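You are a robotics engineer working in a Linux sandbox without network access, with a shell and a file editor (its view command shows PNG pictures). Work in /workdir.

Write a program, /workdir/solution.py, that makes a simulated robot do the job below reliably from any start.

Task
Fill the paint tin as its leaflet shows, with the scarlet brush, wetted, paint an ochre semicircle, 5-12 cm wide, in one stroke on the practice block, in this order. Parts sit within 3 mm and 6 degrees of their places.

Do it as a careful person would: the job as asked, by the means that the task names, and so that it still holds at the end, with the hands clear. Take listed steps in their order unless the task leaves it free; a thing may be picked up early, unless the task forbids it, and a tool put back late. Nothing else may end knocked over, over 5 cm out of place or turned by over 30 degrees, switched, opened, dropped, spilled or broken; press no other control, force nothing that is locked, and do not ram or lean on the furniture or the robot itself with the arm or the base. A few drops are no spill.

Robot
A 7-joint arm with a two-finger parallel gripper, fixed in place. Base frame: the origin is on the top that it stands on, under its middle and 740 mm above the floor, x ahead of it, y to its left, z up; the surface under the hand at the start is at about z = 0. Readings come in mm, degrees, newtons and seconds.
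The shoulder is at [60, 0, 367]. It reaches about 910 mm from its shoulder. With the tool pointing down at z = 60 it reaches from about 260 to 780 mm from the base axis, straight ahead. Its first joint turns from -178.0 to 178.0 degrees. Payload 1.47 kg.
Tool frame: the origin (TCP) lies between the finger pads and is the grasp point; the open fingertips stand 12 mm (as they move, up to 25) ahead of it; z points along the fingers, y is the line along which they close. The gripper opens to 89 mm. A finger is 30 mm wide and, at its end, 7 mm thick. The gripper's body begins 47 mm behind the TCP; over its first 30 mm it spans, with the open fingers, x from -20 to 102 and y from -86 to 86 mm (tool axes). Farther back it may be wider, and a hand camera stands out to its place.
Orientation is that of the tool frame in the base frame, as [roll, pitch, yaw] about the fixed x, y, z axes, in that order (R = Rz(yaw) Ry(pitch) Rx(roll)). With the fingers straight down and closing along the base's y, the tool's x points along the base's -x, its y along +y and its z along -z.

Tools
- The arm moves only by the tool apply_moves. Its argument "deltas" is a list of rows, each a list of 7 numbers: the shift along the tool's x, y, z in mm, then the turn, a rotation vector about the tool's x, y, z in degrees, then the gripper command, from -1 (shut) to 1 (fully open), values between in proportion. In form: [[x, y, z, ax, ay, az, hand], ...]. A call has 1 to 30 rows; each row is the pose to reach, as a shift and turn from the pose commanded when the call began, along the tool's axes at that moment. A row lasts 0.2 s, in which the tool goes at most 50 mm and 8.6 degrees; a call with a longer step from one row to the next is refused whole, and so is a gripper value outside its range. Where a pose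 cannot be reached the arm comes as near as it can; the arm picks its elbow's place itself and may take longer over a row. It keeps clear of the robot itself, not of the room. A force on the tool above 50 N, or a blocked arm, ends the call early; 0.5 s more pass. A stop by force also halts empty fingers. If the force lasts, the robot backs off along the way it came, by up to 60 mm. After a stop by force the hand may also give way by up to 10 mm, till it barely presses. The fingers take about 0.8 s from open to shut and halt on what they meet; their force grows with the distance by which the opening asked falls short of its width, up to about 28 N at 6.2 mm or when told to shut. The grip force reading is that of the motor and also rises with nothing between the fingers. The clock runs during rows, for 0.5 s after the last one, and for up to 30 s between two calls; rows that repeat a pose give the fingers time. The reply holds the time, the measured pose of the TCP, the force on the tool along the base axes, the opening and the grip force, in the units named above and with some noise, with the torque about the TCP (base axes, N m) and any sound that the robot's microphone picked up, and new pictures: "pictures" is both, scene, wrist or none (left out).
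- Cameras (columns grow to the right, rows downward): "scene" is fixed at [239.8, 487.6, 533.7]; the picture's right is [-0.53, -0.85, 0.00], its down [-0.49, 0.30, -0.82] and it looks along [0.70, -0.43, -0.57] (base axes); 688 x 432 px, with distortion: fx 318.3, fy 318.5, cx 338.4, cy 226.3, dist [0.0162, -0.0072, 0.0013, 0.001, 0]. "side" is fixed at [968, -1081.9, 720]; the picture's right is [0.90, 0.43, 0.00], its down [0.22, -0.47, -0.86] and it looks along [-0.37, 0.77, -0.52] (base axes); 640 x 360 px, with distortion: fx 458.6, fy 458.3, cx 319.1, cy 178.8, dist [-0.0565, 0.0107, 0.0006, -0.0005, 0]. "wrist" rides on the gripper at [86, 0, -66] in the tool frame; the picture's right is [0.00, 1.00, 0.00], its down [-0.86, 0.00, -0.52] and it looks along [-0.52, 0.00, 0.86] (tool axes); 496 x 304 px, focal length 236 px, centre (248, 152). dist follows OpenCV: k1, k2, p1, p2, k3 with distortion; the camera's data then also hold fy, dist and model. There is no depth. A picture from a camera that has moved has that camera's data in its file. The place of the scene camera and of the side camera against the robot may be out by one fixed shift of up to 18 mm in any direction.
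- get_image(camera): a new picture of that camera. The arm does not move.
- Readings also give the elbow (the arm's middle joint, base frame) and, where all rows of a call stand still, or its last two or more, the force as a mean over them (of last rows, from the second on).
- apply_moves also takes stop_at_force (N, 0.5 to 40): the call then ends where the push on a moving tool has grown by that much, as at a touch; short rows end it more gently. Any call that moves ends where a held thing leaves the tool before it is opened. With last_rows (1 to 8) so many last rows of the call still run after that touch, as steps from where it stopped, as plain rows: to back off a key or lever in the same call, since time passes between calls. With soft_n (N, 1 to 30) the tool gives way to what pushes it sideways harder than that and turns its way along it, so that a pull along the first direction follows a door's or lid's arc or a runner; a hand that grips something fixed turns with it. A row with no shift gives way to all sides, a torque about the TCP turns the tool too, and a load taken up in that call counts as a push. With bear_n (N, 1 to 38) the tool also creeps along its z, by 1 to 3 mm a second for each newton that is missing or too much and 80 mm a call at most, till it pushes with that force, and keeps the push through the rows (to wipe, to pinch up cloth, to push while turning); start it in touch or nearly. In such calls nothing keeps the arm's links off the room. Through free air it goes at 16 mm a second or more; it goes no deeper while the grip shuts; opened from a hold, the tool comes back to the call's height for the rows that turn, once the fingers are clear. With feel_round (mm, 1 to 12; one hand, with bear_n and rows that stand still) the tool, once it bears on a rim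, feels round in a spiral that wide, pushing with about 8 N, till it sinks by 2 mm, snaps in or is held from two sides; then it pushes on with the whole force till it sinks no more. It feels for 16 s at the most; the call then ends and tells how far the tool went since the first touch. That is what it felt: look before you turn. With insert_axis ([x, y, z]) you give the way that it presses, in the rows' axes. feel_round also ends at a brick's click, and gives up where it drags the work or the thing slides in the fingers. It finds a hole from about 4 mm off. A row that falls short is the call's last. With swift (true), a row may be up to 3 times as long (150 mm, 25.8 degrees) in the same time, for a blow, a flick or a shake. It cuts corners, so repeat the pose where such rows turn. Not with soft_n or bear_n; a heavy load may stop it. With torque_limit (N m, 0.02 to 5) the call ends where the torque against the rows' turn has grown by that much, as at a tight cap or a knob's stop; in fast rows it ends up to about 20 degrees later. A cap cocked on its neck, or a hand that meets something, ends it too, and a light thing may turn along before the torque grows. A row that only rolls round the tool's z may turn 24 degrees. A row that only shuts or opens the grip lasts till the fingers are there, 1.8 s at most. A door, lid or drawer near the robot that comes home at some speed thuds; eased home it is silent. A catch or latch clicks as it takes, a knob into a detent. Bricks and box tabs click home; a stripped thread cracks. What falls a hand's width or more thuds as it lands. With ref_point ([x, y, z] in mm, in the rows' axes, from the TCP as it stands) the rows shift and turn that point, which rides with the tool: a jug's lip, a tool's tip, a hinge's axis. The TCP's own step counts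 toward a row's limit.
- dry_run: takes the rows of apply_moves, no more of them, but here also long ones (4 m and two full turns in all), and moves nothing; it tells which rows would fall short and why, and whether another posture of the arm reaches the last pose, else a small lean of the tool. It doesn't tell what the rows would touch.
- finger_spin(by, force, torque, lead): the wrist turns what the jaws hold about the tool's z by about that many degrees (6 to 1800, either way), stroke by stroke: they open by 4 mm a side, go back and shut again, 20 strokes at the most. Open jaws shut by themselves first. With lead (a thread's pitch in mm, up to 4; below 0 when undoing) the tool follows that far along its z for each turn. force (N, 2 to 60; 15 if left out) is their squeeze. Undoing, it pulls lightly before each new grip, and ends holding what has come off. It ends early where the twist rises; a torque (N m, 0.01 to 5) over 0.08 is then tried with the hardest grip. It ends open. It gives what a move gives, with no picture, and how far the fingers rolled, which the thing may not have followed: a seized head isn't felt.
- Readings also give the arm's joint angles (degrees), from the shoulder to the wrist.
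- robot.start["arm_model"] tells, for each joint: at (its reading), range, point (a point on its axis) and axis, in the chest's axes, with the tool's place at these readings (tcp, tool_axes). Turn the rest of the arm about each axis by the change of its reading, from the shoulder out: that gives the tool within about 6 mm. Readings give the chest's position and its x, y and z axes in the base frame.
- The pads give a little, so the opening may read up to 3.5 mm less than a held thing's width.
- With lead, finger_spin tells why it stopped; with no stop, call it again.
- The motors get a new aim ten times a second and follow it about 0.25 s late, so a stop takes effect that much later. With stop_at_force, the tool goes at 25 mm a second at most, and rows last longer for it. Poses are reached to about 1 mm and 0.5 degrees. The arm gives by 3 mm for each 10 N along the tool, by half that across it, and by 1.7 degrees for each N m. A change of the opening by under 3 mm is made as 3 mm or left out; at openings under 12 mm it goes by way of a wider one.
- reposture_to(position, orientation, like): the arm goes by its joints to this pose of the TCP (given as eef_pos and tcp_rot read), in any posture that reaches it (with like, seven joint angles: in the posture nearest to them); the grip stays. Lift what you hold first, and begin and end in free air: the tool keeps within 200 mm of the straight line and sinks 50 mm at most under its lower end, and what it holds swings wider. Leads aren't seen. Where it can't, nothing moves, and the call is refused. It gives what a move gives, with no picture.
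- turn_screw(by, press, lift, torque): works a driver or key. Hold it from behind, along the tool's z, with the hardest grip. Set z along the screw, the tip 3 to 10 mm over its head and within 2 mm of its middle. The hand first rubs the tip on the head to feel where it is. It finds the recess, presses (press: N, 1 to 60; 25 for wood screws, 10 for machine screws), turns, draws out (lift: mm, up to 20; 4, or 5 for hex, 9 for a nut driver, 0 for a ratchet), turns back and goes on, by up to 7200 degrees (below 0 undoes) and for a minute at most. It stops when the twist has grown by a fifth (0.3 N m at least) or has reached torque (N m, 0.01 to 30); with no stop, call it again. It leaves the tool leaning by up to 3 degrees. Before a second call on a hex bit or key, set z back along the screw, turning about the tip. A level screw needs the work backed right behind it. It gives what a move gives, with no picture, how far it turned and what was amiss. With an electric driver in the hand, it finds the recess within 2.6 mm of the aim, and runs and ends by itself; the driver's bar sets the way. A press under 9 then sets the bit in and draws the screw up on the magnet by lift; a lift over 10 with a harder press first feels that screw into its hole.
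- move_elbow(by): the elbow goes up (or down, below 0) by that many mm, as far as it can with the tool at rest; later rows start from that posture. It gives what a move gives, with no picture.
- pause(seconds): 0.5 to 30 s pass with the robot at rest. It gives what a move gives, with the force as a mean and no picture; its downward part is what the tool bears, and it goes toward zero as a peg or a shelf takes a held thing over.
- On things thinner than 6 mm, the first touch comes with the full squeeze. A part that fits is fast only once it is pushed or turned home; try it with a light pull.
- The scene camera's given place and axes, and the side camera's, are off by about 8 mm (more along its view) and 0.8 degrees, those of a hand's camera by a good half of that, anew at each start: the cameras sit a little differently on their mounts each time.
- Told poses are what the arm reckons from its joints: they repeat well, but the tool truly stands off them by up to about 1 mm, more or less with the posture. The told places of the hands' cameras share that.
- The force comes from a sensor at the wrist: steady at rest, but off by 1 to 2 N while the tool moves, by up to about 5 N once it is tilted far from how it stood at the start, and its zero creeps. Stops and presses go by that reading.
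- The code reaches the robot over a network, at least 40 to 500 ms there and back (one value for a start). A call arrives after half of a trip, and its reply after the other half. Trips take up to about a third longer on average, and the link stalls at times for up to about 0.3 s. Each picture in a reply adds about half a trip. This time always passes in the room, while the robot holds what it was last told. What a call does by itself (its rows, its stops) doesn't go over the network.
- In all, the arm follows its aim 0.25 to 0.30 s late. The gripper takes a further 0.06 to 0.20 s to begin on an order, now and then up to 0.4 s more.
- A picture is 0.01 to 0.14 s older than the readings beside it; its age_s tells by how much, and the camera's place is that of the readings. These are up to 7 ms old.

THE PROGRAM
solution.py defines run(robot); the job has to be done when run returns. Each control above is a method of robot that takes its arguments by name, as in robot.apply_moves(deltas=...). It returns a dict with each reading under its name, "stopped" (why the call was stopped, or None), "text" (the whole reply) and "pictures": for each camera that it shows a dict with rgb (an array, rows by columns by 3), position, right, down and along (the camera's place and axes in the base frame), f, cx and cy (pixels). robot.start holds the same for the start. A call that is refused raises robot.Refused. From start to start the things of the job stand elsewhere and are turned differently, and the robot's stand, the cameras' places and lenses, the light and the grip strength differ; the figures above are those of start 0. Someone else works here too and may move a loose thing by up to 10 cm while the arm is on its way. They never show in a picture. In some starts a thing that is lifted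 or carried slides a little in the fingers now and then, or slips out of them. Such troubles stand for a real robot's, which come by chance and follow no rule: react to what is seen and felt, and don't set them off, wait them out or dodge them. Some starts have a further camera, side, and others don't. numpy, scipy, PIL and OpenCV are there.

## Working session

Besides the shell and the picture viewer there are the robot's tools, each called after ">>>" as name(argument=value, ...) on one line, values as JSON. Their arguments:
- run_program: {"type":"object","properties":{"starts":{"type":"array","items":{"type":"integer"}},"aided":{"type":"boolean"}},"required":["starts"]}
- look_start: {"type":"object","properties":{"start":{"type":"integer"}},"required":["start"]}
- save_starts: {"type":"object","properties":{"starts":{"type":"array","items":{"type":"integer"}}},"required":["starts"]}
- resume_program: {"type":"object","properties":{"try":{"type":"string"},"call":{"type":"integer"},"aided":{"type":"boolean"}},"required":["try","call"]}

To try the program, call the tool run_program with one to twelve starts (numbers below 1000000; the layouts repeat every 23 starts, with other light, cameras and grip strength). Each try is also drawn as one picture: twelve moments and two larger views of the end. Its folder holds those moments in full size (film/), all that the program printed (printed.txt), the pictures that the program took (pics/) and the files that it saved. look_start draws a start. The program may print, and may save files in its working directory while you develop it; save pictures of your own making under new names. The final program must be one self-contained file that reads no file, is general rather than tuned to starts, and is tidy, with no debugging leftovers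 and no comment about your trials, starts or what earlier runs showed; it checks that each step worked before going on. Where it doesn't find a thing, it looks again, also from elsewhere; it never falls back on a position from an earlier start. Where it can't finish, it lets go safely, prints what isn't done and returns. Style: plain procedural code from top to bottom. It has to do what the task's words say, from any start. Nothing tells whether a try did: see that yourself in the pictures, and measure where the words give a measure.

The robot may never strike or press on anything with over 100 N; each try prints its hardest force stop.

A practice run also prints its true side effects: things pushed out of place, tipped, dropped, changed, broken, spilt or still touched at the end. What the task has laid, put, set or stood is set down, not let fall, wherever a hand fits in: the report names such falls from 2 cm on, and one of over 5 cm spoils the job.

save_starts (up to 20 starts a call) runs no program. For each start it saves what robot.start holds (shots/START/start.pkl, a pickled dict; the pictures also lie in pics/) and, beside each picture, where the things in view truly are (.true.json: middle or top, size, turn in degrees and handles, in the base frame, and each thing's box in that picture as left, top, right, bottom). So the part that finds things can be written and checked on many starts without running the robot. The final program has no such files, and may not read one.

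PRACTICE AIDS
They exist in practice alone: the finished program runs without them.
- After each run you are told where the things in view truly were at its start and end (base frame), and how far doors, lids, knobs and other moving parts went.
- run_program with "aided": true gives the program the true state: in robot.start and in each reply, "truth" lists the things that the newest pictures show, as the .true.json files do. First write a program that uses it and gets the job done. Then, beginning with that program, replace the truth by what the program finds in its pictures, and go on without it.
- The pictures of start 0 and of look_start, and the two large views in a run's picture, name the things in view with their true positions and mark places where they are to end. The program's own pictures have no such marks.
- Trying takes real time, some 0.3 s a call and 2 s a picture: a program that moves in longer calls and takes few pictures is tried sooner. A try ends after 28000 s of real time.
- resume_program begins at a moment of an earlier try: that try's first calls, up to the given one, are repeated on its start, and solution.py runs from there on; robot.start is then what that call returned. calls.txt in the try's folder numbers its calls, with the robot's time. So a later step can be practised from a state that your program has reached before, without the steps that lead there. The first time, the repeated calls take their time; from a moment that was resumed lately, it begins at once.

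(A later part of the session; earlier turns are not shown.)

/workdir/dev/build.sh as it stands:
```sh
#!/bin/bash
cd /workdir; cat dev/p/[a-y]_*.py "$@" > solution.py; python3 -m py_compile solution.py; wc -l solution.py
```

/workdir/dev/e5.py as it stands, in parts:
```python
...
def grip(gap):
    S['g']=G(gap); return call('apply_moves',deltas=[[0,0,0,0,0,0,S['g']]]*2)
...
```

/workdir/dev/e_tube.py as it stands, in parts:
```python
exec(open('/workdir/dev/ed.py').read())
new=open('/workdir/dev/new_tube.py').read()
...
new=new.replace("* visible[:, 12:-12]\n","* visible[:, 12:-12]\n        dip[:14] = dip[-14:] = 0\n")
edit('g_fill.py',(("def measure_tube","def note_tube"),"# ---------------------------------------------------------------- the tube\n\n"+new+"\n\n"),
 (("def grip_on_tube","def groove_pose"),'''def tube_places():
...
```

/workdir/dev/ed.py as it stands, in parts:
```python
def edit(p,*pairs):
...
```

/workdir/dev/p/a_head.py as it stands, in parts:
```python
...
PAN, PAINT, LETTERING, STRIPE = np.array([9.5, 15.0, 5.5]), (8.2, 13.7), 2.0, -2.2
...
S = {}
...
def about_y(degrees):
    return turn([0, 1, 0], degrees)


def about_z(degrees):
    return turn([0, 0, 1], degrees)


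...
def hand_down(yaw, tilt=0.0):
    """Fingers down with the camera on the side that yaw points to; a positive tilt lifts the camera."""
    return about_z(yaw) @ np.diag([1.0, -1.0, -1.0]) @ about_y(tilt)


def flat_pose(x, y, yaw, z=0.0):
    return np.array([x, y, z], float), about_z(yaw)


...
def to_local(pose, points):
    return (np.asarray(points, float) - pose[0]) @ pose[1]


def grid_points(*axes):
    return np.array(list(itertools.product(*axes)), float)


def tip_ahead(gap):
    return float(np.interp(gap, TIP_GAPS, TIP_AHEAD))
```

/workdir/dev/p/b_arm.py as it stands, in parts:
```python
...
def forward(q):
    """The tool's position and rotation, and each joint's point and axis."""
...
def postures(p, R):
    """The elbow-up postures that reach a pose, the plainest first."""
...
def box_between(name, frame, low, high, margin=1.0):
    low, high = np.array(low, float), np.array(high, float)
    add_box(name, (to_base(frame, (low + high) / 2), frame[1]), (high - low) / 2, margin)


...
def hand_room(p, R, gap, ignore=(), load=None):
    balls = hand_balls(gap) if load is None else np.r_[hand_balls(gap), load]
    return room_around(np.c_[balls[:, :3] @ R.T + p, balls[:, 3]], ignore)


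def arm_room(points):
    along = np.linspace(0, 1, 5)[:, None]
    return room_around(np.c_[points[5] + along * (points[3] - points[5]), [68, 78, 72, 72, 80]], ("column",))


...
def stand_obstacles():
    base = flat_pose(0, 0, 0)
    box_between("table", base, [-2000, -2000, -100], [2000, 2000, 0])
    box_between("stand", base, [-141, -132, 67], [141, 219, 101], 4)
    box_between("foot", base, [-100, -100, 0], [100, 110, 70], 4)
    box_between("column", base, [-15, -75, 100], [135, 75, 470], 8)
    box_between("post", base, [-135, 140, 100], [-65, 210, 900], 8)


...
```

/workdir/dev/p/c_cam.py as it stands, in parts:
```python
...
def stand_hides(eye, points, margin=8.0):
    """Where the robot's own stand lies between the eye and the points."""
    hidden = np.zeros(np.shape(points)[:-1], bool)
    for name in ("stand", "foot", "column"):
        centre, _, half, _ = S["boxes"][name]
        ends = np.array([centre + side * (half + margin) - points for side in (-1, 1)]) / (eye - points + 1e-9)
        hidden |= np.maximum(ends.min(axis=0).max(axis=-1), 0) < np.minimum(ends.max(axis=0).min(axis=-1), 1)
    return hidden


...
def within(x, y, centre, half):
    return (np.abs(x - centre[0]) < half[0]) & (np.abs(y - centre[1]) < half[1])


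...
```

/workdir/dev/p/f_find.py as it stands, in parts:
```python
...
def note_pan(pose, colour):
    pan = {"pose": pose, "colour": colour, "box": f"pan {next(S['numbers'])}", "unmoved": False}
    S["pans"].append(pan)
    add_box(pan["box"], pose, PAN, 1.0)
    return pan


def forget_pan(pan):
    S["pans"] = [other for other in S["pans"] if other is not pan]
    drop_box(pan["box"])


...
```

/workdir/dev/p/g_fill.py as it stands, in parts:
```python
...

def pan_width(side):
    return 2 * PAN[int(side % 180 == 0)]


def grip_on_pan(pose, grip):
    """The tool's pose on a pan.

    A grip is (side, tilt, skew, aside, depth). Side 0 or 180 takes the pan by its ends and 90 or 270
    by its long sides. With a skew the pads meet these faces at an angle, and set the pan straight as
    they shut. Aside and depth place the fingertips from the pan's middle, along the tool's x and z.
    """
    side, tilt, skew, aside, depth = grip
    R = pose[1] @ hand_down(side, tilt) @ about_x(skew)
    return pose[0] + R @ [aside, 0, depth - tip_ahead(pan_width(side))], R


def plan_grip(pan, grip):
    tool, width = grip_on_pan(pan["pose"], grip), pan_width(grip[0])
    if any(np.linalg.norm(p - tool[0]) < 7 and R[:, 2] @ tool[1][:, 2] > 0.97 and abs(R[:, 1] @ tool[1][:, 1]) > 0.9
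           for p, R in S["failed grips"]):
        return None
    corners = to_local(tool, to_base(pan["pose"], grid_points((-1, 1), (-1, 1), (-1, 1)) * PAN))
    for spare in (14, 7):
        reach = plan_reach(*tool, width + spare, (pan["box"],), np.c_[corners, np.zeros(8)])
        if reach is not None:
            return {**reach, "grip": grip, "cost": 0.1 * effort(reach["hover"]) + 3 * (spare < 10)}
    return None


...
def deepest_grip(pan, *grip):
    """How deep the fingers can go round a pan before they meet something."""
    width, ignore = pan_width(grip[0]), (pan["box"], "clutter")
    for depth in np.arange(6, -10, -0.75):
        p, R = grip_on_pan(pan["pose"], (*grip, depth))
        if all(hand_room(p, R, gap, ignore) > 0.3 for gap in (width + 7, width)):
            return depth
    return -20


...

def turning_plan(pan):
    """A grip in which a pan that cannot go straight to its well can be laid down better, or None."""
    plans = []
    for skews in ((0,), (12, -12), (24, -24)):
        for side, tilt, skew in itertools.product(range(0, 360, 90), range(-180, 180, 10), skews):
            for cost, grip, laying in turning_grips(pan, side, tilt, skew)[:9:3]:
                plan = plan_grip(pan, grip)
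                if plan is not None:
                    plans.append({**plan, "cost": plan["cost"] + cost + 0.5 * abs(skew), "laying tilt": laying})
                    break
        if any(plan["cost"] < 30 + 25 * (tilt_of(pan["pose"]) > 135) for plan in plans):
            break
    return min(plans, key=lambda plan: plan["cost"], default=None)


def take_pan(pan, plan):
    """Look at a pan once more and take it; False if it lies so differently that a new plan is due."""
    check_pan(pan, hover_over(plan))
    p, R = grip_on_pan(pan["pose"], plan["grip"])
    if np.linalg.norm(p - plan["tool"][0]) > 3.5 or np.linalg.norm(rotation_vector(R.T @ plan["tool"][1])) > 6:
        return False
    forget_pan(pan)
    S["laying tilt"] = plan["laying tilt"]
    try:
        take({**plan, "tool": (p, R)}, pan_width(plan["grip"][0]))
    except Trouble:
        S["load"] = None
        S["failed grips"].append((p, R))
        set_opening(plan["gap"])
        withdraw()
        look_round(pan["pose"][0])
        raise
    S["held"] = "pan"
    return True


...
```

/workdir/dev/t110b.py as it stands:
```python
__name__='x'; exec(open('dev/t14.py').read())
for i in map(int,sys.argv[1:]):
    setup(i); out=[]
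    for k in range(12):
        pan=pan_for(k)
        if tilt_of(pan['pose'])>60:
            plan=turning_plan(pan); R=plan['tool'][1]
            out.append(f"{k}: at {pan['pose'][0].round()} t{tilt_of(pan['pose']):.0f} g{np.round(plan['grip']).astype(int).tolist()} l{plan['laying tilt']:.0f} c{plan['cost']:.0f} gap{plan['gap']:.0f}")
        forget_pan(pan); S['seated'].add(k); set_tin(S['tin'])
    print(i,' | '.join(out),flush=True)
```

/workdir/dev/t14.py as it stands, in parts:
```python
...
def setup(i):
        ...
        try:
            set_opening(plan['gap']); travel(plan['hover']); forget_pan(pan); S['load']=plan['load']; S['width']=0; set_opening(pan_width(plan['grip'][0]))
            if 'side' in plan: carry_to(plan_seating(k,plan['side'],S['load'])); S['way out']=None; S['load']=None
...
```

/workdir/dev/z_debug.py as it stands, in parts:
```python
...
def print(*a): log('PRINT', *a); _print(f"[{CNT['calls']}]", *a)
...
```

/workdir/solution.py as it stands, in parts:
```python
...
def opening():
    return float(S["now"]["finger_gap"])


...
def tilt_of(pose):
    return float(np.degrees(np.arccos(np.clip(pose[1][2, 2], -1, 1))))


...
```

View /workdir/v/c.png

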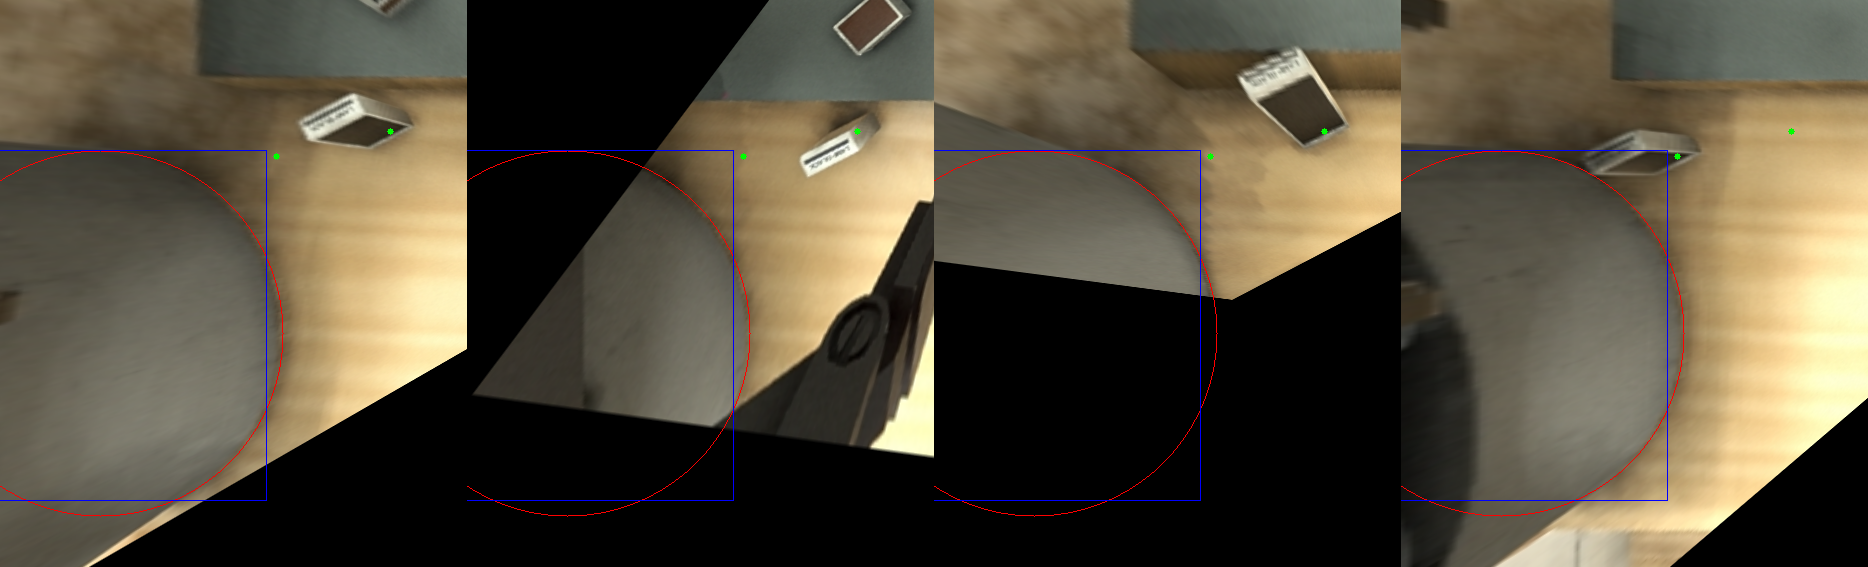

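```bash
cd /workdir && grep -n '"foot"\|"stand"' dev/p/*.py; python3 - <<'EOF'
exec(open('/workdir/dev/ed.py').read())
edit('b_arm.py',("""    box_between("foot", base, [-100, -100, 0], [100, 110, 70], 4)
""","""    for yaw in range(0, 180, 45):
        box_between(f"foot {yaw}", flat_pose(0, 0, yaw), [-110, -46, 0], [110, 46, 70], 2)
"""))
edit('c_cam.py',("""    for name in ("stand", "foot", "column"):
        centre, _, half, _ = S["boxes"][name]
        ends = np.array([centre + side * (half + margin) - points for side in (-1, 1)]) / (eye - points + 1e-9)
        hidden |= np.maximum(ends.min(axis=0).max(axis=-1), 0) < np.minimum(ends.max(axis=0).min(axis=-1), 1)
""","""    for name, (*pose, half, _) in S["boxes"].items():
        if name.startswith(("stand", "foot", "column")):
            local = to_local(pose, points)
            ends = np.array([side * (half + margin) - local for side in (-1, 1)]) / (to_local(pose, eye) - local + 1e-9)
            hidden |= np.maximum(ends.min(axis=0).max(axis=-1), 0) < np.minimum(ends.max(axis=0).min(axis=-1), 1)
"""))
edit('g_fill.py',("""def pan_width(side):
    return 2 * PAN[int(side % 180 == 0)]
""","""def pan_width(side, skew=0):
    return 2 * PAN[2 if abs(skew) == 90 else int(side % 180 == 0)]
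"""),
("""    they shut. Aside and depth place the fingertips from the pan's middle, along the tool's x and z.
""","""    they shut; a skew of 90 takes it by its top and bottom, from any side. Aside and depth place the
    fingertips from the pan's middle, along the tool's x and z.
"""),
("tip_ahead(pan_width(side))]","tip_ahead(pan_width(side, skew))]"),
("""grip_on_pan(pan["pose"], grip), pan_width(grip[0])""","""grip_on_pan(pan["pose"], grip), pan_width(grip[0], grip[2])"""),
("""{**reach, "grip": grip, "cost\"""","""{**reach, "grip": grip, "width": width, "cost\""""),
("""width, ignore = pan_width(grip[0]),""","""width, ignore = pan_width(grip[0], grip[2]),"""),
("""pan_width(plan["grip"][0]))""","""plan["width"])"""),
('''def turning_plan(pan):
''','''def fetching_plans(pan):
    """The ways to take a pan that lies on its side by its top and bottom, to bring it out into the open as it lies."""
    face, plans = grid_points(np.arange(-9, 10), np.arange(-14.5, 15), (0,)) @ pan["pose"][1].T, []
    for side, skew, aside in itertools.product(range(0, 360, 10), (90, -90), range(-12, 13, 4)):
        R = grip_on_pan(pan["pose"], (side, 0, skew, 0, 0))[1]
        if abs(R[2, 1]) < 0.15 and R[2, 2] < -0.3:
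            depth = deepest_grip(pan, side, 0, skew, aside)
            area = np.sum(within(face @ R[:, 0], face @ R[:, 2], (aside, depth - 8), (15, 8)))
            plan = plan_grip(pan, (side, 0, skew, aside, depth)) if area > 60 else None
            if plan is not None:
                laying = np.degrees(np.arcsin(R[2, 0]))
                plans.append({**plan, "cost": plan["cost"] + 2000 / area + 0.05 * abs(laying), "laying tilt": laying})
    return plans


def turning_plan(pan):
'''),
("""        if any(plan["cost"] < 30 + 25""","""        if not plans and skews == (0,):
            plans = fetching_plans(pan)
        if any(plan["cost"] < 30 + 25"""))
EOF
python3 -c "
exec(open('dev/off.py').read()); print(hand_down(0,30)[2,0])"
python3 dev/t110b.py 4 22
cat > dev/t112b.py <<'EOF'
__name__='x'; exec(open('dev/t14.py').read())
setup(22)
for p in list(S['pans']): forget_pan(p)
for x,y,yaw in ((174,121,-91),(106,106,-64)):
  for roll in (90,-90):
    pan=note_pan((np.array([x,y,9.5]),about_z(yaw)@about_y(roll)),10); t=time.time()
    P=sorted(fetching_plans(pan),key=lambda p:p['cost'])
    print(x,y,roll,round(time.time()-t,1),len(P),[(np.round(p['grip']).astype(int).tolist(),round(p['laying tilt']),round(p['cost']),p['lift'].round().tolist()) for p in P[:3]])
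    forget_pan(pan)
EOF
python3 dev/t112b.py
```

```text
dev/p/b_arm.py:156:    box_between("stand", base, [-141, -132, 67], [141, 219, 101], 4)
dev/p/b_arm.py:157:    box_between("foot", base, [-100, -100, 0], [100, 110, 70], 4)
dev/p/c_cam.py:102:    for name in ("stand", "foot", "column"):
0.49999999999999994
4 7: at [130. 707.  10.] t90 g[0, 90, -12, 8, 3] l50 c18 gap44
22 4: at [423. 123.  10.] t90 g[180, -70, 0, -4, 0] l-40 c10 gap44 | 10: at [174. 121.  10.] t90 g[70, 0, -90, 0, 3] l-20 c8 gap25
174 121 90 2.1 26 [([70, 0, -90, 0, 3], -20, 8, [0.0, 0.0, 46.0]), ([70, 0, -90, -4, 4], -20, 9, [0.0, 0.0, 46.0]), ([60, 0, -90, -4, 3], -30, 9, [0.0, 0.0, 46.0])]
174 121 -90 2.1 26 [([110, 0, 90, 0, 3], -20, 8, [-0.0, -0.0, 46.0]), ([110, 0, 90, -4, 4], -20, 9, [-0.0, -0.0, 46.0]), ([120, 0, 90, -4, 3], -30, 9, [-0.0, -0.0, 46.0])]
106 106 90 1.2 0 []
106 106 -90 1.2 0 []
```

```bash
cd /workdir && cat > dev/t113b.py <<'EOF'
__name__='x'; exec(open('dev/t14.py').read())
setup(22)
for p in list(S['pans']): forget_pan(p)
pan=note_pan((np.array([106,106,9.5]),about_z(-64)@about_y(90)),10)
def worst(p,R,gap):
    return min((round(hand_room(p,R,gap,tuple(k for k in S['boxes'] if k!=n)),1),n) for n in S['boxes'] if n not in('clutter',pan['box']))
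for side,skew in itertools.product(range(0,360,10),(90,-90)):
    R=grip_on_pan(pan['pose'],(side,0,skew,0,0))[1]
    if R[2,2]<-0.1 and R[0,2]<-0.4:
        out=[]
        for aside in (8,12):
            aside*=np.sign(R[2,0])
            p,R=grip_on_pan(pan['pose'],(side,0,skew,aside,-2)); Q=postures(p,R)
            out.append((deepest_grip(pan,side,0,skew,aside),worst(p,R,18),[(q.round().tolist(),round(arm_room(forward(q)[2]))) for q in Q[:1]]))
        print(round(np.degrees(np.arcsin(R[2,0]))),out)
EOF
python3 dev/t113b.py
```

```text
-80 [(-20, (-71.9, 'table'), [([35.0, 57.0, 2.0, 123.0, 10.0, 79.0, 2.0], 36)]), (-20, (-74.2, 'table'), [([36.0, 56.0, 2.0, 124.0, 10.0, 80.0, 2.0], 40)])]
-70 [(-20, (-55.8, 'table'), [([36.0, 48.0, 2.0, 133.0, 11.0, 69.0, 2.0], 78)]), (-20, (-52.0, 'table'), [([36.0, 47.0, 2.0, 134.0, 11.0, 69.0, 2.0], 82)])]
-60 [(-20, (-32.3, 'table'), [([37.0, 39.0, 3.0, 143.0, 13.0, 58.0, 2.0], 112)]), (-20, (-28.8, 'table'), [([38.0, 38.0, 3.0, 144.0, 13.0, 58.0, 2.0], 113)])]
-50 [(-20, (-22.2, 'stand'), [([39.0, 30.0, 3.0, 153.0, 15.0, 47.0, 1.0], 111)]), (-20, (-22.7, 'stand'), [([39.0, 29.0, 3.0, 153.0, 15.0, 47.0, 1.0], 112)])]
-40 [(-20, (-26.9, 'stand'), [([42.0, 22.0, 4.0, 162.0, 20.0, 36.0, 0.0], 112)]), (-20, (-29.4, 'stand'), [([42.0, 21.0, 4.0, 163.0, 20.0, 36.0, 0.0], 114)])]
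-30 [(-20, (-33.7, 'stand'), [([47.0, 15.0, 6.0, 170.0, 29.0, 25.0, -2.0], 117)]), (-20, (-34.3, 'stand'), [([48.0, 14.0, 6.0, 171.0, 30.0, 25.0, -3.0], 119)])]
80 [(-20, (-32.5, 'table'), []), (-20, (-32.9, 'mat'), [])]
70 [(-20, (-20.8, 'mat'), []), (-20, (-17.0, 'mat'), [])]
60 [(-20, (-14.5, 'stand'), []), (-20, (-17.9, 'stand'), [])]
50 [(-20, (-22.2, 'stand'), []), (-20, (-22.7, 'stand'), [])]
40 [(-20, (-26.9, 'stand'), []), (-20, (-29.4, 'stand'), [])]
30 [(-20, (-33.7, 'stand'), []), (-20, (-34.3, 'stand'), [])]
```

```bash
cd /workdir && cat > dev/t114b.py <<'EOF'
__name__='x'; exec(open('dev/t14.py').read())
setup(22)
for p in list(S['pans']): forget_pan(p)
def worst(p,R,gap):
    return min((round(hand_room(p,R,gap,tuple(k for k in S['boxes'] if k!=n))),n[:3]) for n in S['boxes'] if n not in('clutter',))
for tilt in (-50,-45,50,55,60,65):
    out=[]
    for az in (-20,-10,0,10,20):
        R=hand_down(az+180*(tilt>0),tilt); tip=np.array([112,109,1.5+15*abs(R[2,0])]); p=tip-R[:,2]*25
        out.append((worst(p,R,25),len(postures(p,R))))
    print(tilt,R[:,2].round(1),out)
EOF
python3 dev/t114b.py
```

```text
-50 [-0.7 -0.3 -0.6] [((-13, 'sta'), 1), ((-12, 'tab'), 1), ((-12, 'tab'), 1), ((-13, 'mat'), 1), ((-24, 'mat'), 1)]
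-45 [-0.7 -0.2 -0.7] [((-19, 'sta'), 1), ((-9, 'sta'), 1), ((-1, 'sta'), 1), ((-9, 'sta'), 1), ((-19, 'sta'), 1)]
50 [-0.7 -0.3 -0.6] [((-13, 'sta'), 0), ((-3, 'sta'), 0), ((0, 'tab'), 0), ((-3, 'sta'), 0), ((-13, 'sta'), 0)]
55 [-0.8 -0.3 -0.6] [((-8, 'col'), 0), ((-2, 'col'), 0), ((0, 'tab'), 0), ((0, 'tab'), 0), ((-8, 'sta'), 0)]
60 [-0.8 -0.3 -0.5] [((-4, 'col'), 0), ((0, 'tab'), 0), ((0, 'tab'), 0), ((0, 'tab'), 0), ((-3, 'sta'), 0)]
65 [-0.9 -0.3 -0.4] [((0, 'tab'), 0), ((0, 'tab'), 0), ((0, 'tab'), 0), ((-8, 'mat'), 0), ((-12, 'mat'), 0)]
```

```bash
cd /workdir && sed -i "s/set_opening(pan_width(plan\['grip'\]\[0\]))/set_opening(plan['width'])/" dev/t14.py; (timeout 500 python3 dev/t14.py $(seq 0 11) > /tmp/a.txt 2>&1 &) ; timeout 500 python3 dev/t14.py $(seq 12 22) > /tmp/b.txt 2>&1; sleep 10; cat /tmp/a.txt /tmp/b.txt | cut -c1-230; dev/build.sh; awk 'length>120' solution.py
```

```text
12 12 82 5:t90 g[0, 60, 0, 0, 0] l30 c9 | 7:t0 g[270, -10, 0, 0, 1] l-10 c6 | 9:t0 g[90, -20, 0, -4, 0] l-20 c6
13 17 95 0:t0 g[270, 10, 0, 0, 1] l10 c4 | 1:t27 g[270, 10, 0, 0, 1] l10 c4 | 3:t0 g[180, 10, 0, 4, 2] l10 c5 | 6:t0 g[0, 20, 0, 8, 2] l20 c6 | 7:t0 g[90, 10, 0, 0, 1] l10 c4
14 27 111 1:t0 g[0, 30, 0, 8, 1] l30 c7 | 2:t90 g[180, -120, 0, -4, 2] l-30 c38 | 3:t0 g[0, 20, 0, 8, 2] l20 c6 | 4:t90 g[0, 60, 0, -8, 1] l20 c12 | 6:t0 g[180, 30, 0, 8, 1] l30 c8 | 10:t0 g[270, -10, 0, 0, 1] l-10 c4
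15 21 98 0:t0 g[270, 20, 0, 4, 0] l20 c5 | 3:t0 g[90, 30, 0, 8, 1] l30 c8 | 4:t0 g[270, 10, 0, 0, 1] l10 c4 | 5:t42 g[270, 10, 0, 0, 1] l10 c5 | 8:t29 g[270, 10, 0, 0, 1] l10 c4 | 9:t0 g[180, -10, 0, -4, 2] l-10 c4
16 2 82 1:t180 g[0, -130, 0, 8, -3] l-30 c46
17 8 76 0:t0 g[0, 0, 0, -8, 4] l0 c5 | 1:t33 g[90, -30, 0, -4, 4] l-15 c5
18 15 87 1:t0 g[180, -40, 0, -8, -1] l-40 c10 | 4:t90 g[0, 60, 0, -8, 1] l20 c11 | 9:t0 g[90, 0, 0, 0, 4] l0 c3 | 10:t0 g[270, -10, 0, 0, 1] l-10 c4
19 13 90 1:t0 g[90, 10, 0, 0, 1] l10 c4 | 3:t0 g[0, 10, 0, 4, 2] l10 c6 | 6:t0 g[90, 10, 0, 0, 1] l10 c4 | 7:t41 g[90, 10, 0, 0, 1] l10 c5
20 27 117 1:t30 g[270, 0, 0, 0, 4] l0 c4 | 3:t0 g[0, -30, 0, -8, 1] l-30 c8 | 4:t0 g[270, 20, 0, 4, 0] l20 c5 | 8:t44 g[270, 10, -12, 0, 1] l10 c12 | 9:t90 g[0, 90, 0, 8, 5] l50 c10 | 10:t90 g[180, -60, 0, 8, 1] l-20 c14 | 11:t34 
21 17 87 1:t26 g[270, 70, 0, 8, 2] l40 c10 | 8:t0 g[270, 0, 0, -4, 4] l0 c3 | 10:t0 g[0, 0, 0, -12, 4] l0 c5 | 11:t0 g[270, 0, 0, 0, 4] l0 c3
22 23 97 0:t0 g[270, 0, 0, -4, 4] l0 c3 | 1:t0 g[90, 0, 0, -4, 4] l0 c5 | 2:t0 g[180, 40, 0, 12, 2] l40 c11 | 4:t90 g[0, 80, 0, 12, 3] l50 c9 | 9:t0 g[90, -10, 0, 0, 1] l-10 c4 | 10:t90 g[70, 0, -90, 0, 3] l-20 c8
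2331 solution.py
```

View /workdir/v/a.png

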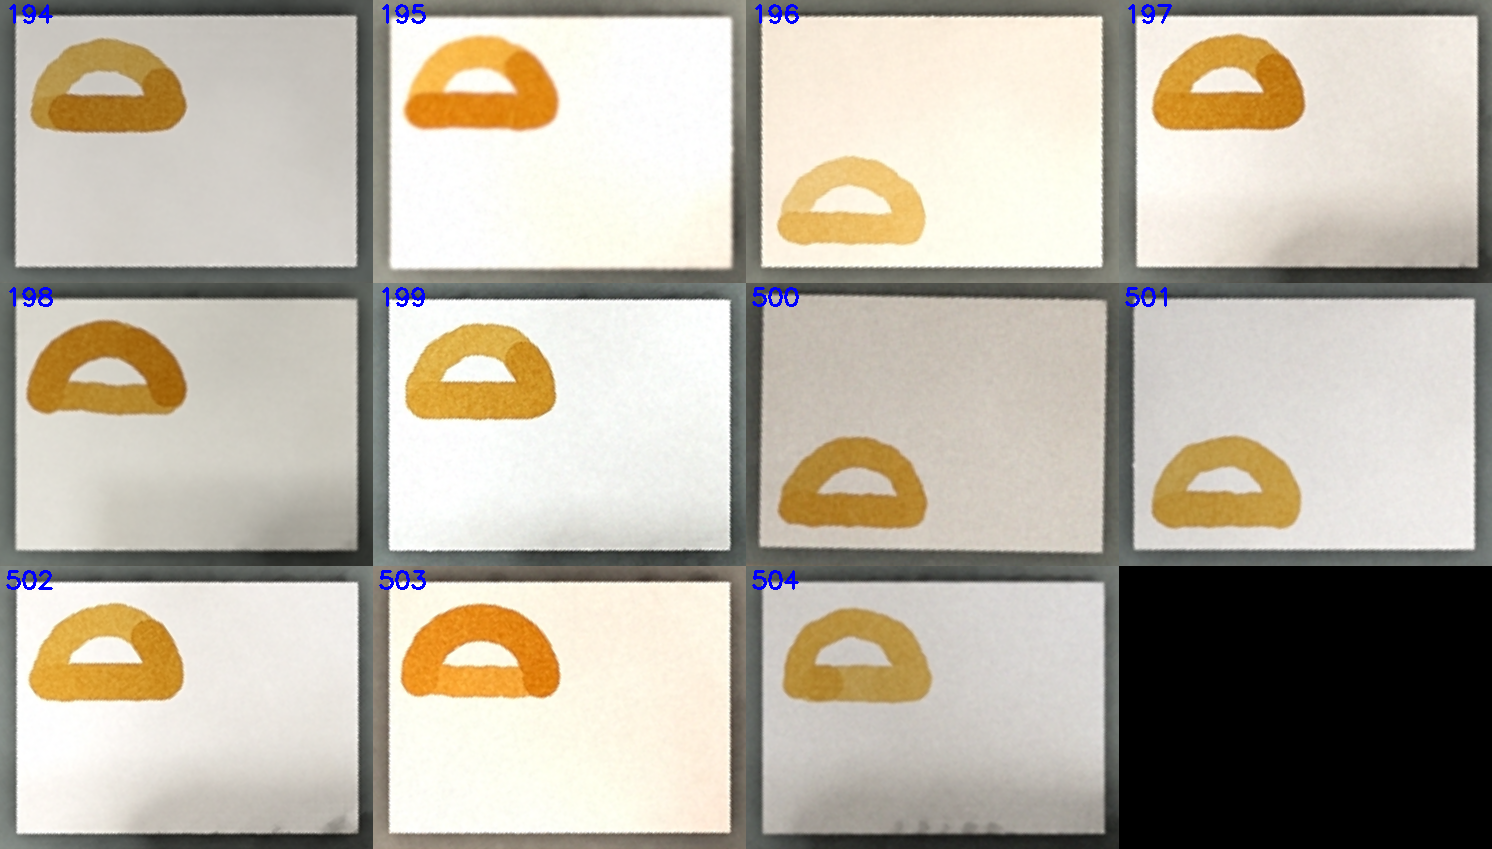

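```bash
cd /workdir && sleep 20; grep -c . /tmp/a.txt; grep -E "NONE|no |cannot|Error" /tmp/a.txt /tmp/b.txt; cat > dev/z_grips.py <<'EOF'


_take_pan = take_pan
def take_pan(pan, plan):
    if tilt_of(pan["pose"]) > 60:
        print("pan", pan["colour"], pan["pose"][0].round(1), "tilt", round(tilt_of(pan["pose"])), "grip", np.round(plan["grip"]), "lay", round(plan["laying tilt"]), "cost", round(plan["cost"]))
    done = _take_pan(pan, plan)
    if tilt_of(pan["pose"]) > 60:
        print("  taken", done, opening())
    return done
def stow_tube(): return True
def paint(): return True
def put_brush_away(): return True
EOF
dev/build.sh dev/z_grips.py
```

```text
0
2344 solution.py
```

View /workdir/v/b.png

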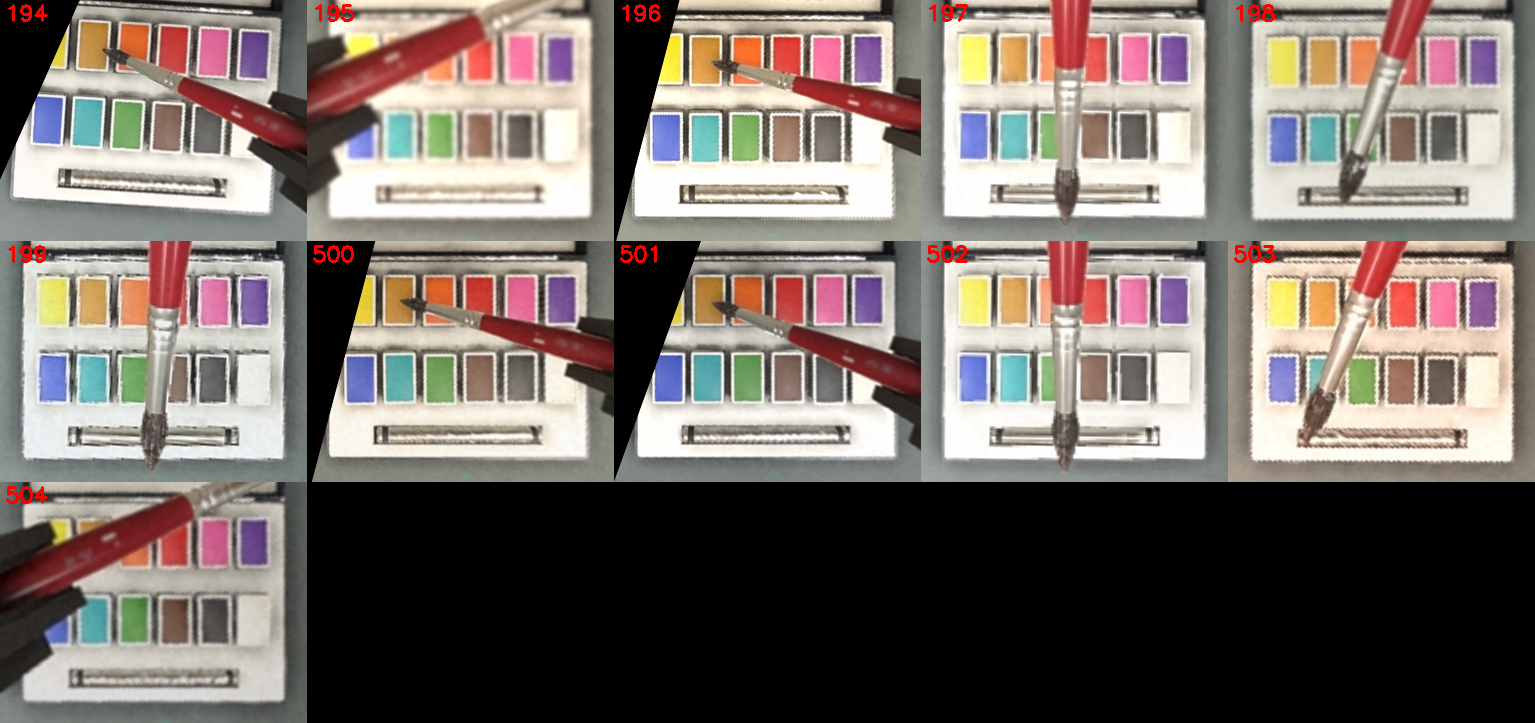

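>>> run_program(starts=[505,183,160,114])

```text
start 505: the program ran to its end; ended at 945 s after 449 calls; force stops 0; side effects: none; picture: runs/107_start505/film.png
truly, at the start (base frame, mm): studio paint tin middle [490.0, 230.0, 17.0], turned 0.0 degrees; lemon yellow whole pan middle [270.0, 127.0, 6.0], turned 171.0 degrees; yellow ochre whole pan middle [269.0, -20.0, 6.0], turned 55.0 degrees; orange whole pan middle [465.0, 478.0, 6.0], turned -96.0 degrees; cadmium red whole pan middle [118.0, 281.0, 18.0], turned 85.0 degrees; rose whole pan middle [423.0, 123.0, 10.0], turned -51.0 degrees; violet whole pan middle [330.0, 237.0, 18.0], turned -93.0 degrees; cobalt blue whole pan middle [208.0, 376.0, 18.0], turned 177.0 degrees; turquoise whole pan middle [165.0, 243.0, 18.0], turned -118.0 degrees; sap green whole pan middle [308.0, 178.0, 18.0], turned 72.0 degrees; burnt umber whole pan middle [197.0, 191.0, 18.0], turned -49.0 degrees; lamp black whole pan middle [174.0, 121.0, 10.0], turned -91.0 degrees; chinese white whole pan middle [280.0, 297.0, 18.0], turned -117.0 degrees; travel brush tube middle [290.0, 380.0, 24.0], turned 0.0 degrees; scarlet brush middle [765.0, 320.0, 27.0], turned 180.0 degrees; practice block middle [695.0, 220.0, 16.0], turned 0.0 degrees
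truly, at the end (base frame, mm): studio paint tin middle [490.0, 230.0, 17.0], turned 0.0 degrees; lemon yellow whole pan middle [431.0, 266.0, 22.0], turned 180.0 degrees; yellow ochre whole pan middle [454.0, 266.0, 22.0], turned -180.0 degrees; orange whole pan middle [478.0, 266.0, 22.0], turned 180.0 degrees; cadmium red whole pan middle [502.0, 266.0, 22.0], turned 0.0 degrees; rose whole pan middle [525.0, 266.0, 22.0], turned 0.0 degrees; violet whole pan middle [549.0, 266.0, 22.0], turned 180.0 degrees; cobalt blue whole pan middle [430.0, 220.0, 22.0], turned 0.0 degrees; turquoise whole pan middle [454.0, 220.0, 22.0], turned 0.0 degrees; sap green whole pan middle [478.0, 220.0, 22.0], turned 180.0 degrees; burnt umber whole pan middle [502.0, 220.0, 22.0], turned 180.0 degrees; lamp black whole pan middle [526.0, 220.0, 22.0], turned 0.0 degrees; chinese white whole pan middle [549.0, 220.0, 22.0], turned 180.0 degrees; travel brush tube middle [290.0, 380.0, 24.0], turned 0.0 degrees; scarlet brush middle [765.0, 320.0, 27.0], turned 180.0 degrees; practice block middle [695.0, 220.0, 16.0], turned 0.0 degrees
pan 4 [423.1 123.8  10. ] tilt 91 grip [ 0. 70.  0.  4.  1.] lay 40 cost 9
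  taken True 30.0
Trying again: the pan did not show as it was
pan None [173.1 122.1   9.7] tilt 90 grip [ 70.   0. -90.  -4.   4.] lay -21 cost 8
  taken True 10.8
pan 10 [348.8 206.6  22. ] tilt 91 grip [ 0. 80.  0.  8.  4.] lay 50 cost 9
  taken True 30.0
The tin is filled and the semicircle is painted.

start 183: the program ran to its end; ended at 802 s after 422 calls; force stops 0; side effects: none; picture: runs/107_start183/film.png
truly, at the start (base frame, mm): studio paint tin middle [490.0, 230.0, 17.0], turned 0.0 degrees; lemon yellow whole pan middle [270.0, 127.0, 6.0], turned 171.0 degrees; yellow ochre whole pan middle [269.0, -20.0, 6.0], turned 55.0 degrees; orange whole pan middle [465.0, 478.0, 6.0], turned -96.0 degrees; cadmium red whole pan middle [118.0, 281.0, 18.0], turned 85.0 degrees; rose whole pan middle [423.0, 123.0, 10.0], turned -51.0 degrees; violet whole pan middle [330.0, 237.0, 18.0], turned -93.0 degrees; cobalt blue whole pan middle [208.0, 376.0, 18.0], turned 177.0 degrees; turquoise whole pan middle [165.0, 243.0, 18.0], turned -118.0 degrees; sap green whole pan middle [308.0, 178.0, 18.0], turned 72.0 degrees; burnt umber whole pan middle [197.0, 191.0, 18.0], turned -49.0 degrees; lamp black whole pan middle [174.0, 121.0, 10.0], turned -91.0 degrees; chinese white whole pan middle [280.0, 297.0, 18.0], turned -117.0 degrees; travel brush tube middle [290.0, 380.0, 24.0], turned 0.0 degrees; scarlet brush middle [765.0, 320.0, 27.0], turned 180.0 degrees; practice block middle [695.0, 220.0, 16.0], turned 0.0 degrees
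truly, at the end (base frame, mm): studio paint tin middle [489.0, 230.0, 17.0], turned 0.0 degrees; lemon yellow whole pan middle [430.0, 267.0, 22.0], turned 180.0 degrees; yellow ochre whole pan middle [454.0, 267.0, 22.0], turned -180.0 degrees; orange whole pan middle [478.0, 267.0, 22.0], turned 180.0 degrees; cadmium red whole pan middle [501.0, 267.0, 22.0], turned 0.0 degrees; rose whole pan middle [525.0, 267.0, 22.0], turned 0.0 degrees; violet whole pan middle [549.0, 267.0, 22.0], turned -180.0 degrees; cobalt blue whole pan middle [430.0, 221.0, 22.0], turned 0.0 degrees; turquoise whole pan middle [453.0, 221.0, 22.0], turned 0.0 degrees; sap green whole pan middle [478.0, 221.0, 22.0], turned -180.0 degrees; burnt umber whole pan middle [501.0, 221.0, 22.0], turned 180.0 degrees; lamp black whole pan middle [525.0, 221.0, 22.0], turned 0.0 degrees; chinese white whole pan middle [549.0, 221.0, 22.0], turned 180.0 degrees; travel brush tube middle [290.0, 380.0, 24.0], turned 0.0 degrees; scarlet brush middle [765.0, 320.0, 27.0], turned 180.0 degrees; practice block middle [695.0, 220.0, 16.0], turned 0.0 degrees
pan 4 [422.8 123.9   9.9] tilt 91 grip [ 0. 70.  0.  4.  1.] lay 40 cost 9
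  taken True 29.9
Trying again: the pan did not show as it was
pan None [172.5 121.6   9.3] tilt 90 grip [ 70.   0. -90.  -4.   4.] lay -21 cost 8
  taken True 11.2
pan None [348.2 205.9  21.9] tilt 90 grip [ 0. 80.  0.  8.  4.] lay 50 cost 8
  taken True 30.4
The tin is filled and the semicircle is painted.

start 160: the program ran to its end; ended at 862 s after 426 calls; force stops 0; side effects: none; picture: runs/107_start160/film.png
truly, at the start (base frame, mm): studio paint tin middle [490.0, 230.0, 17.0], turned 0.0 degrees; lemon yellow whole pan middle [270.0, 127.0, 6.0], turned 171.0 degrees; yellow ochre whole pan middle [269.0, -20.0, 6.0], turned 55.0 degrees; orange whole pan middle [465.0, 478.0, 6.0], turned -96.0 degrees; cadmium red whole pan middle [118.0, 281.0, 18.0], turned 85.0 degrees; rose whole pan middle [423.0, 123.0, 10.0], turned -51.0 degrees; violet whole pan middle [330.0, 237.0, 18.0], turned -93.0 degrees; cobalt blue whole pan middle [208.0, 376.0, 18.0], turned 177.0 degrees; turquoise whole pan middle [165.0, 243.0, 18.0], turned -118.0 degrees; sap green whole pan middle [308.0, 178.0, 18.0], turned 72.0 degrees; burnt umber whole pan middle [197.0, 191.0, 18.0], turned -49.0 degrees; lamp black whole pan middle [174.0, 121.0, 10.0], turned -91.0 degrees; chinese white whole pan middle [280.0, 297.0, 18.0], turned -117.0 degrees; travel brush tube middle [290.0, 380.0, 24.0], turned 0.0 degrees; scarlet brush middle [765.0, 320.0, 27.0], turned 180.0 degrees; practice block middle [695.0, 220.0, 16.0], turned 0.0 degrees
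truly, at the end (base frame, mm): studio paint tin middle [490.0, 230.0, 17.0], turned 0.0 degrees; lemon yellow whole pan middle [430.0, 266.0, 22.0], turned -180.0 degrees; yellow ochre whole pan middle [454.0, 266.0, 22.0], turned 180.0 degrees; orange whole pan middle [478.0, 266.0, 22.0], turned 180.0 degrees; cadmium red whole pan middle [501.0, 265.0, 22.0], turned 0.0 degrees; rose whole pan middle [526.0, 266.0, 22.0], turned 0.0 degrees; violet whole pan middle [550.0, 266.0, 22.0], turned 180.0 degrees; cobalt blue whole pan middle [430.0, 220.0, 22.0], turned 0.0 degrees; turquoise whole pan middle [454.0, 220.0, 22.0], turned 0.0 degrees; sap green whole pan middle [478.0, 220.0, 22.0], turned 180.0 degrees; burnt umber whole pan middle [501.0, 220.0, 22.0], turned -180.0 degrees; lamp black whole pan middle [526.0, 219.0, 22.0], turned 0.0 degrees; chinese white whole pan middle [549.0, 220.0, 22.0], turned -180.0 degrees; travel brush tube middle [290.0, 380.0, 24.0], turned 0.0 degrees; scarlet brush middle [765.0, 320.0, 27.0], turned 180.0 degrees; practice block middle [695.0, 220.0, 16.0], turned 0.0 degrees
pan 4 [423.1 123.2  10.2] tilt 91 grip [ 0. 70.  0.  4.  1.] lay 40 cost 9
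  taken True 30.0
Trying again: the pan did not show as it was
pan 9 [173.2 121.2   9.6] tilt 90 grip [ 70.   0. -90.  -4.   4.] lay -21 cost 8
  taken True 11.1
pan None [349.3 205.8  21.8] tilt 91 grip [ 0. 80.  0.  8.  4.] lay 50 cost 9
  taken True 30.0
The tin is filled and the semicircle is painted.

start 114: the program ran to its end; ended at 902 s after 460 calls; force stops 0; side effects: none; picture: runs/107_start114/film.png
truly, at the start (base frame, mm): studio paint tin middle [490.0, 230.0, 17.0], turned 0.0 degrees; lemon yellow whole pan middle [270.0, 127.0, 6.0], turned 171.0 degrees; yellow ochre whole pan middle [269.0, -20.0, 6.0], turned 55.0 degrees; orange whole pan middle [465.0, 478.0, 6.0], turned -96.0 degrees; cadmium red whole pan middle [118.0, 281.0, 18.0], turned 85.0 degrees; rose whole pan middle [423.0, 123.0, 10.0], turned -51.0 degrees; violet whole pan middle [330.0, 237.0, 18.0], turned -93.0 degrees; cobalt blue whole pan middle [208.0, 376.0, 18.0], turned 177.0 degrees; turquoise whole pan middle [165.0, 243.0, 18.0], turned -118.0 degrees; sap green whole pan middle [308.0, 178.0, 18.0], turned 72.0 degrees; burnt umber whole pan middle [197.0, 191.0, 18.0], turned -49.0 degrees; lamp black whole pan middle [174.0, 121.0, 10.0], turned -91.0 degrees; chinese white whole pan middle [280.0, 297.0, 18.0], turned -117.0 degrees; travel brush tube middle [290.0, 380.0, 24.0], turned 0.0 degrees; scarlet brush middle [765.0, 320.0, 27.0], turned 180.0 degrees; practice block middle [695.0, 220.0, 16.0], turned 0.0 degrees
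truly, at the end (base frame, mm): studio paint tin middle [489.0, 230.0, 17.0], turned 0.0 degrees; lemon yellow whole pan middle [430.0, 267.0, 22.0], turned 180.0 degrees; yellow ochre whole pan middle [453.0, 266.0, 22.0], turned 180.0 degrees; orange whole pan middle [477.0, 266.0, 22.0], turned -180.0 degrees; cadmium red whole pan middle [501.0, 267.0, 22.0], turned 0.0 degrees; rose whole pan middle [525.0, 267.0, 22.0], turned -180.0 degrees; violet whole pan middle [548.0, 267.0, 22.0], turned -180.0 degrees; cobalt blue whole pan middle [430.0, 221.0, 22.0], turned 0.0 degrees; turquoise whole pan middle [453.0, 221.0, 22.0], turned 0.0 degrees; sap green whole pan middle [478.0, 220.0, 22.0], turned -180.0 degrees; burnt umber whole pan middle [501.0, 221.0, 22.0], turned -180.0 degrees; lamp black whole pan middle [525.0, 220.0, 22.0], turned 0.0 degrees; chinese white whole pan middle [549.0, 221.0, 22.0], turned -180.0 degrees; travel brush tube middle [290.0, 380.0, 24.0], turned 0.0 degrees; scarlet brush middle [765.0, 320.0, 27.0], turned 180.0 degrees; practice block middle [695.0, 220.0, 16.0], turned 0.0 degrees
pan 3 [423.3 123.9  10.2] tilt 91 grip [180. -70.   0.  -4.   1.] lay -40 cost 9
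  taken True 30.0
Trying again: the pan did not show as it was
pan None [173.5 122.4   9.9] tilt 91 grip [ 70.   0. -90.  -4.   4.] lay -21 cost 8
  taken True 10.8
pan None [350.3 206.9  22.2] tilt 91 grip [ 0. 80.  0.  8.  4.] lay 50 cost 9
  taken True 30.0
The tin is filled and the semicircle is painted.
```

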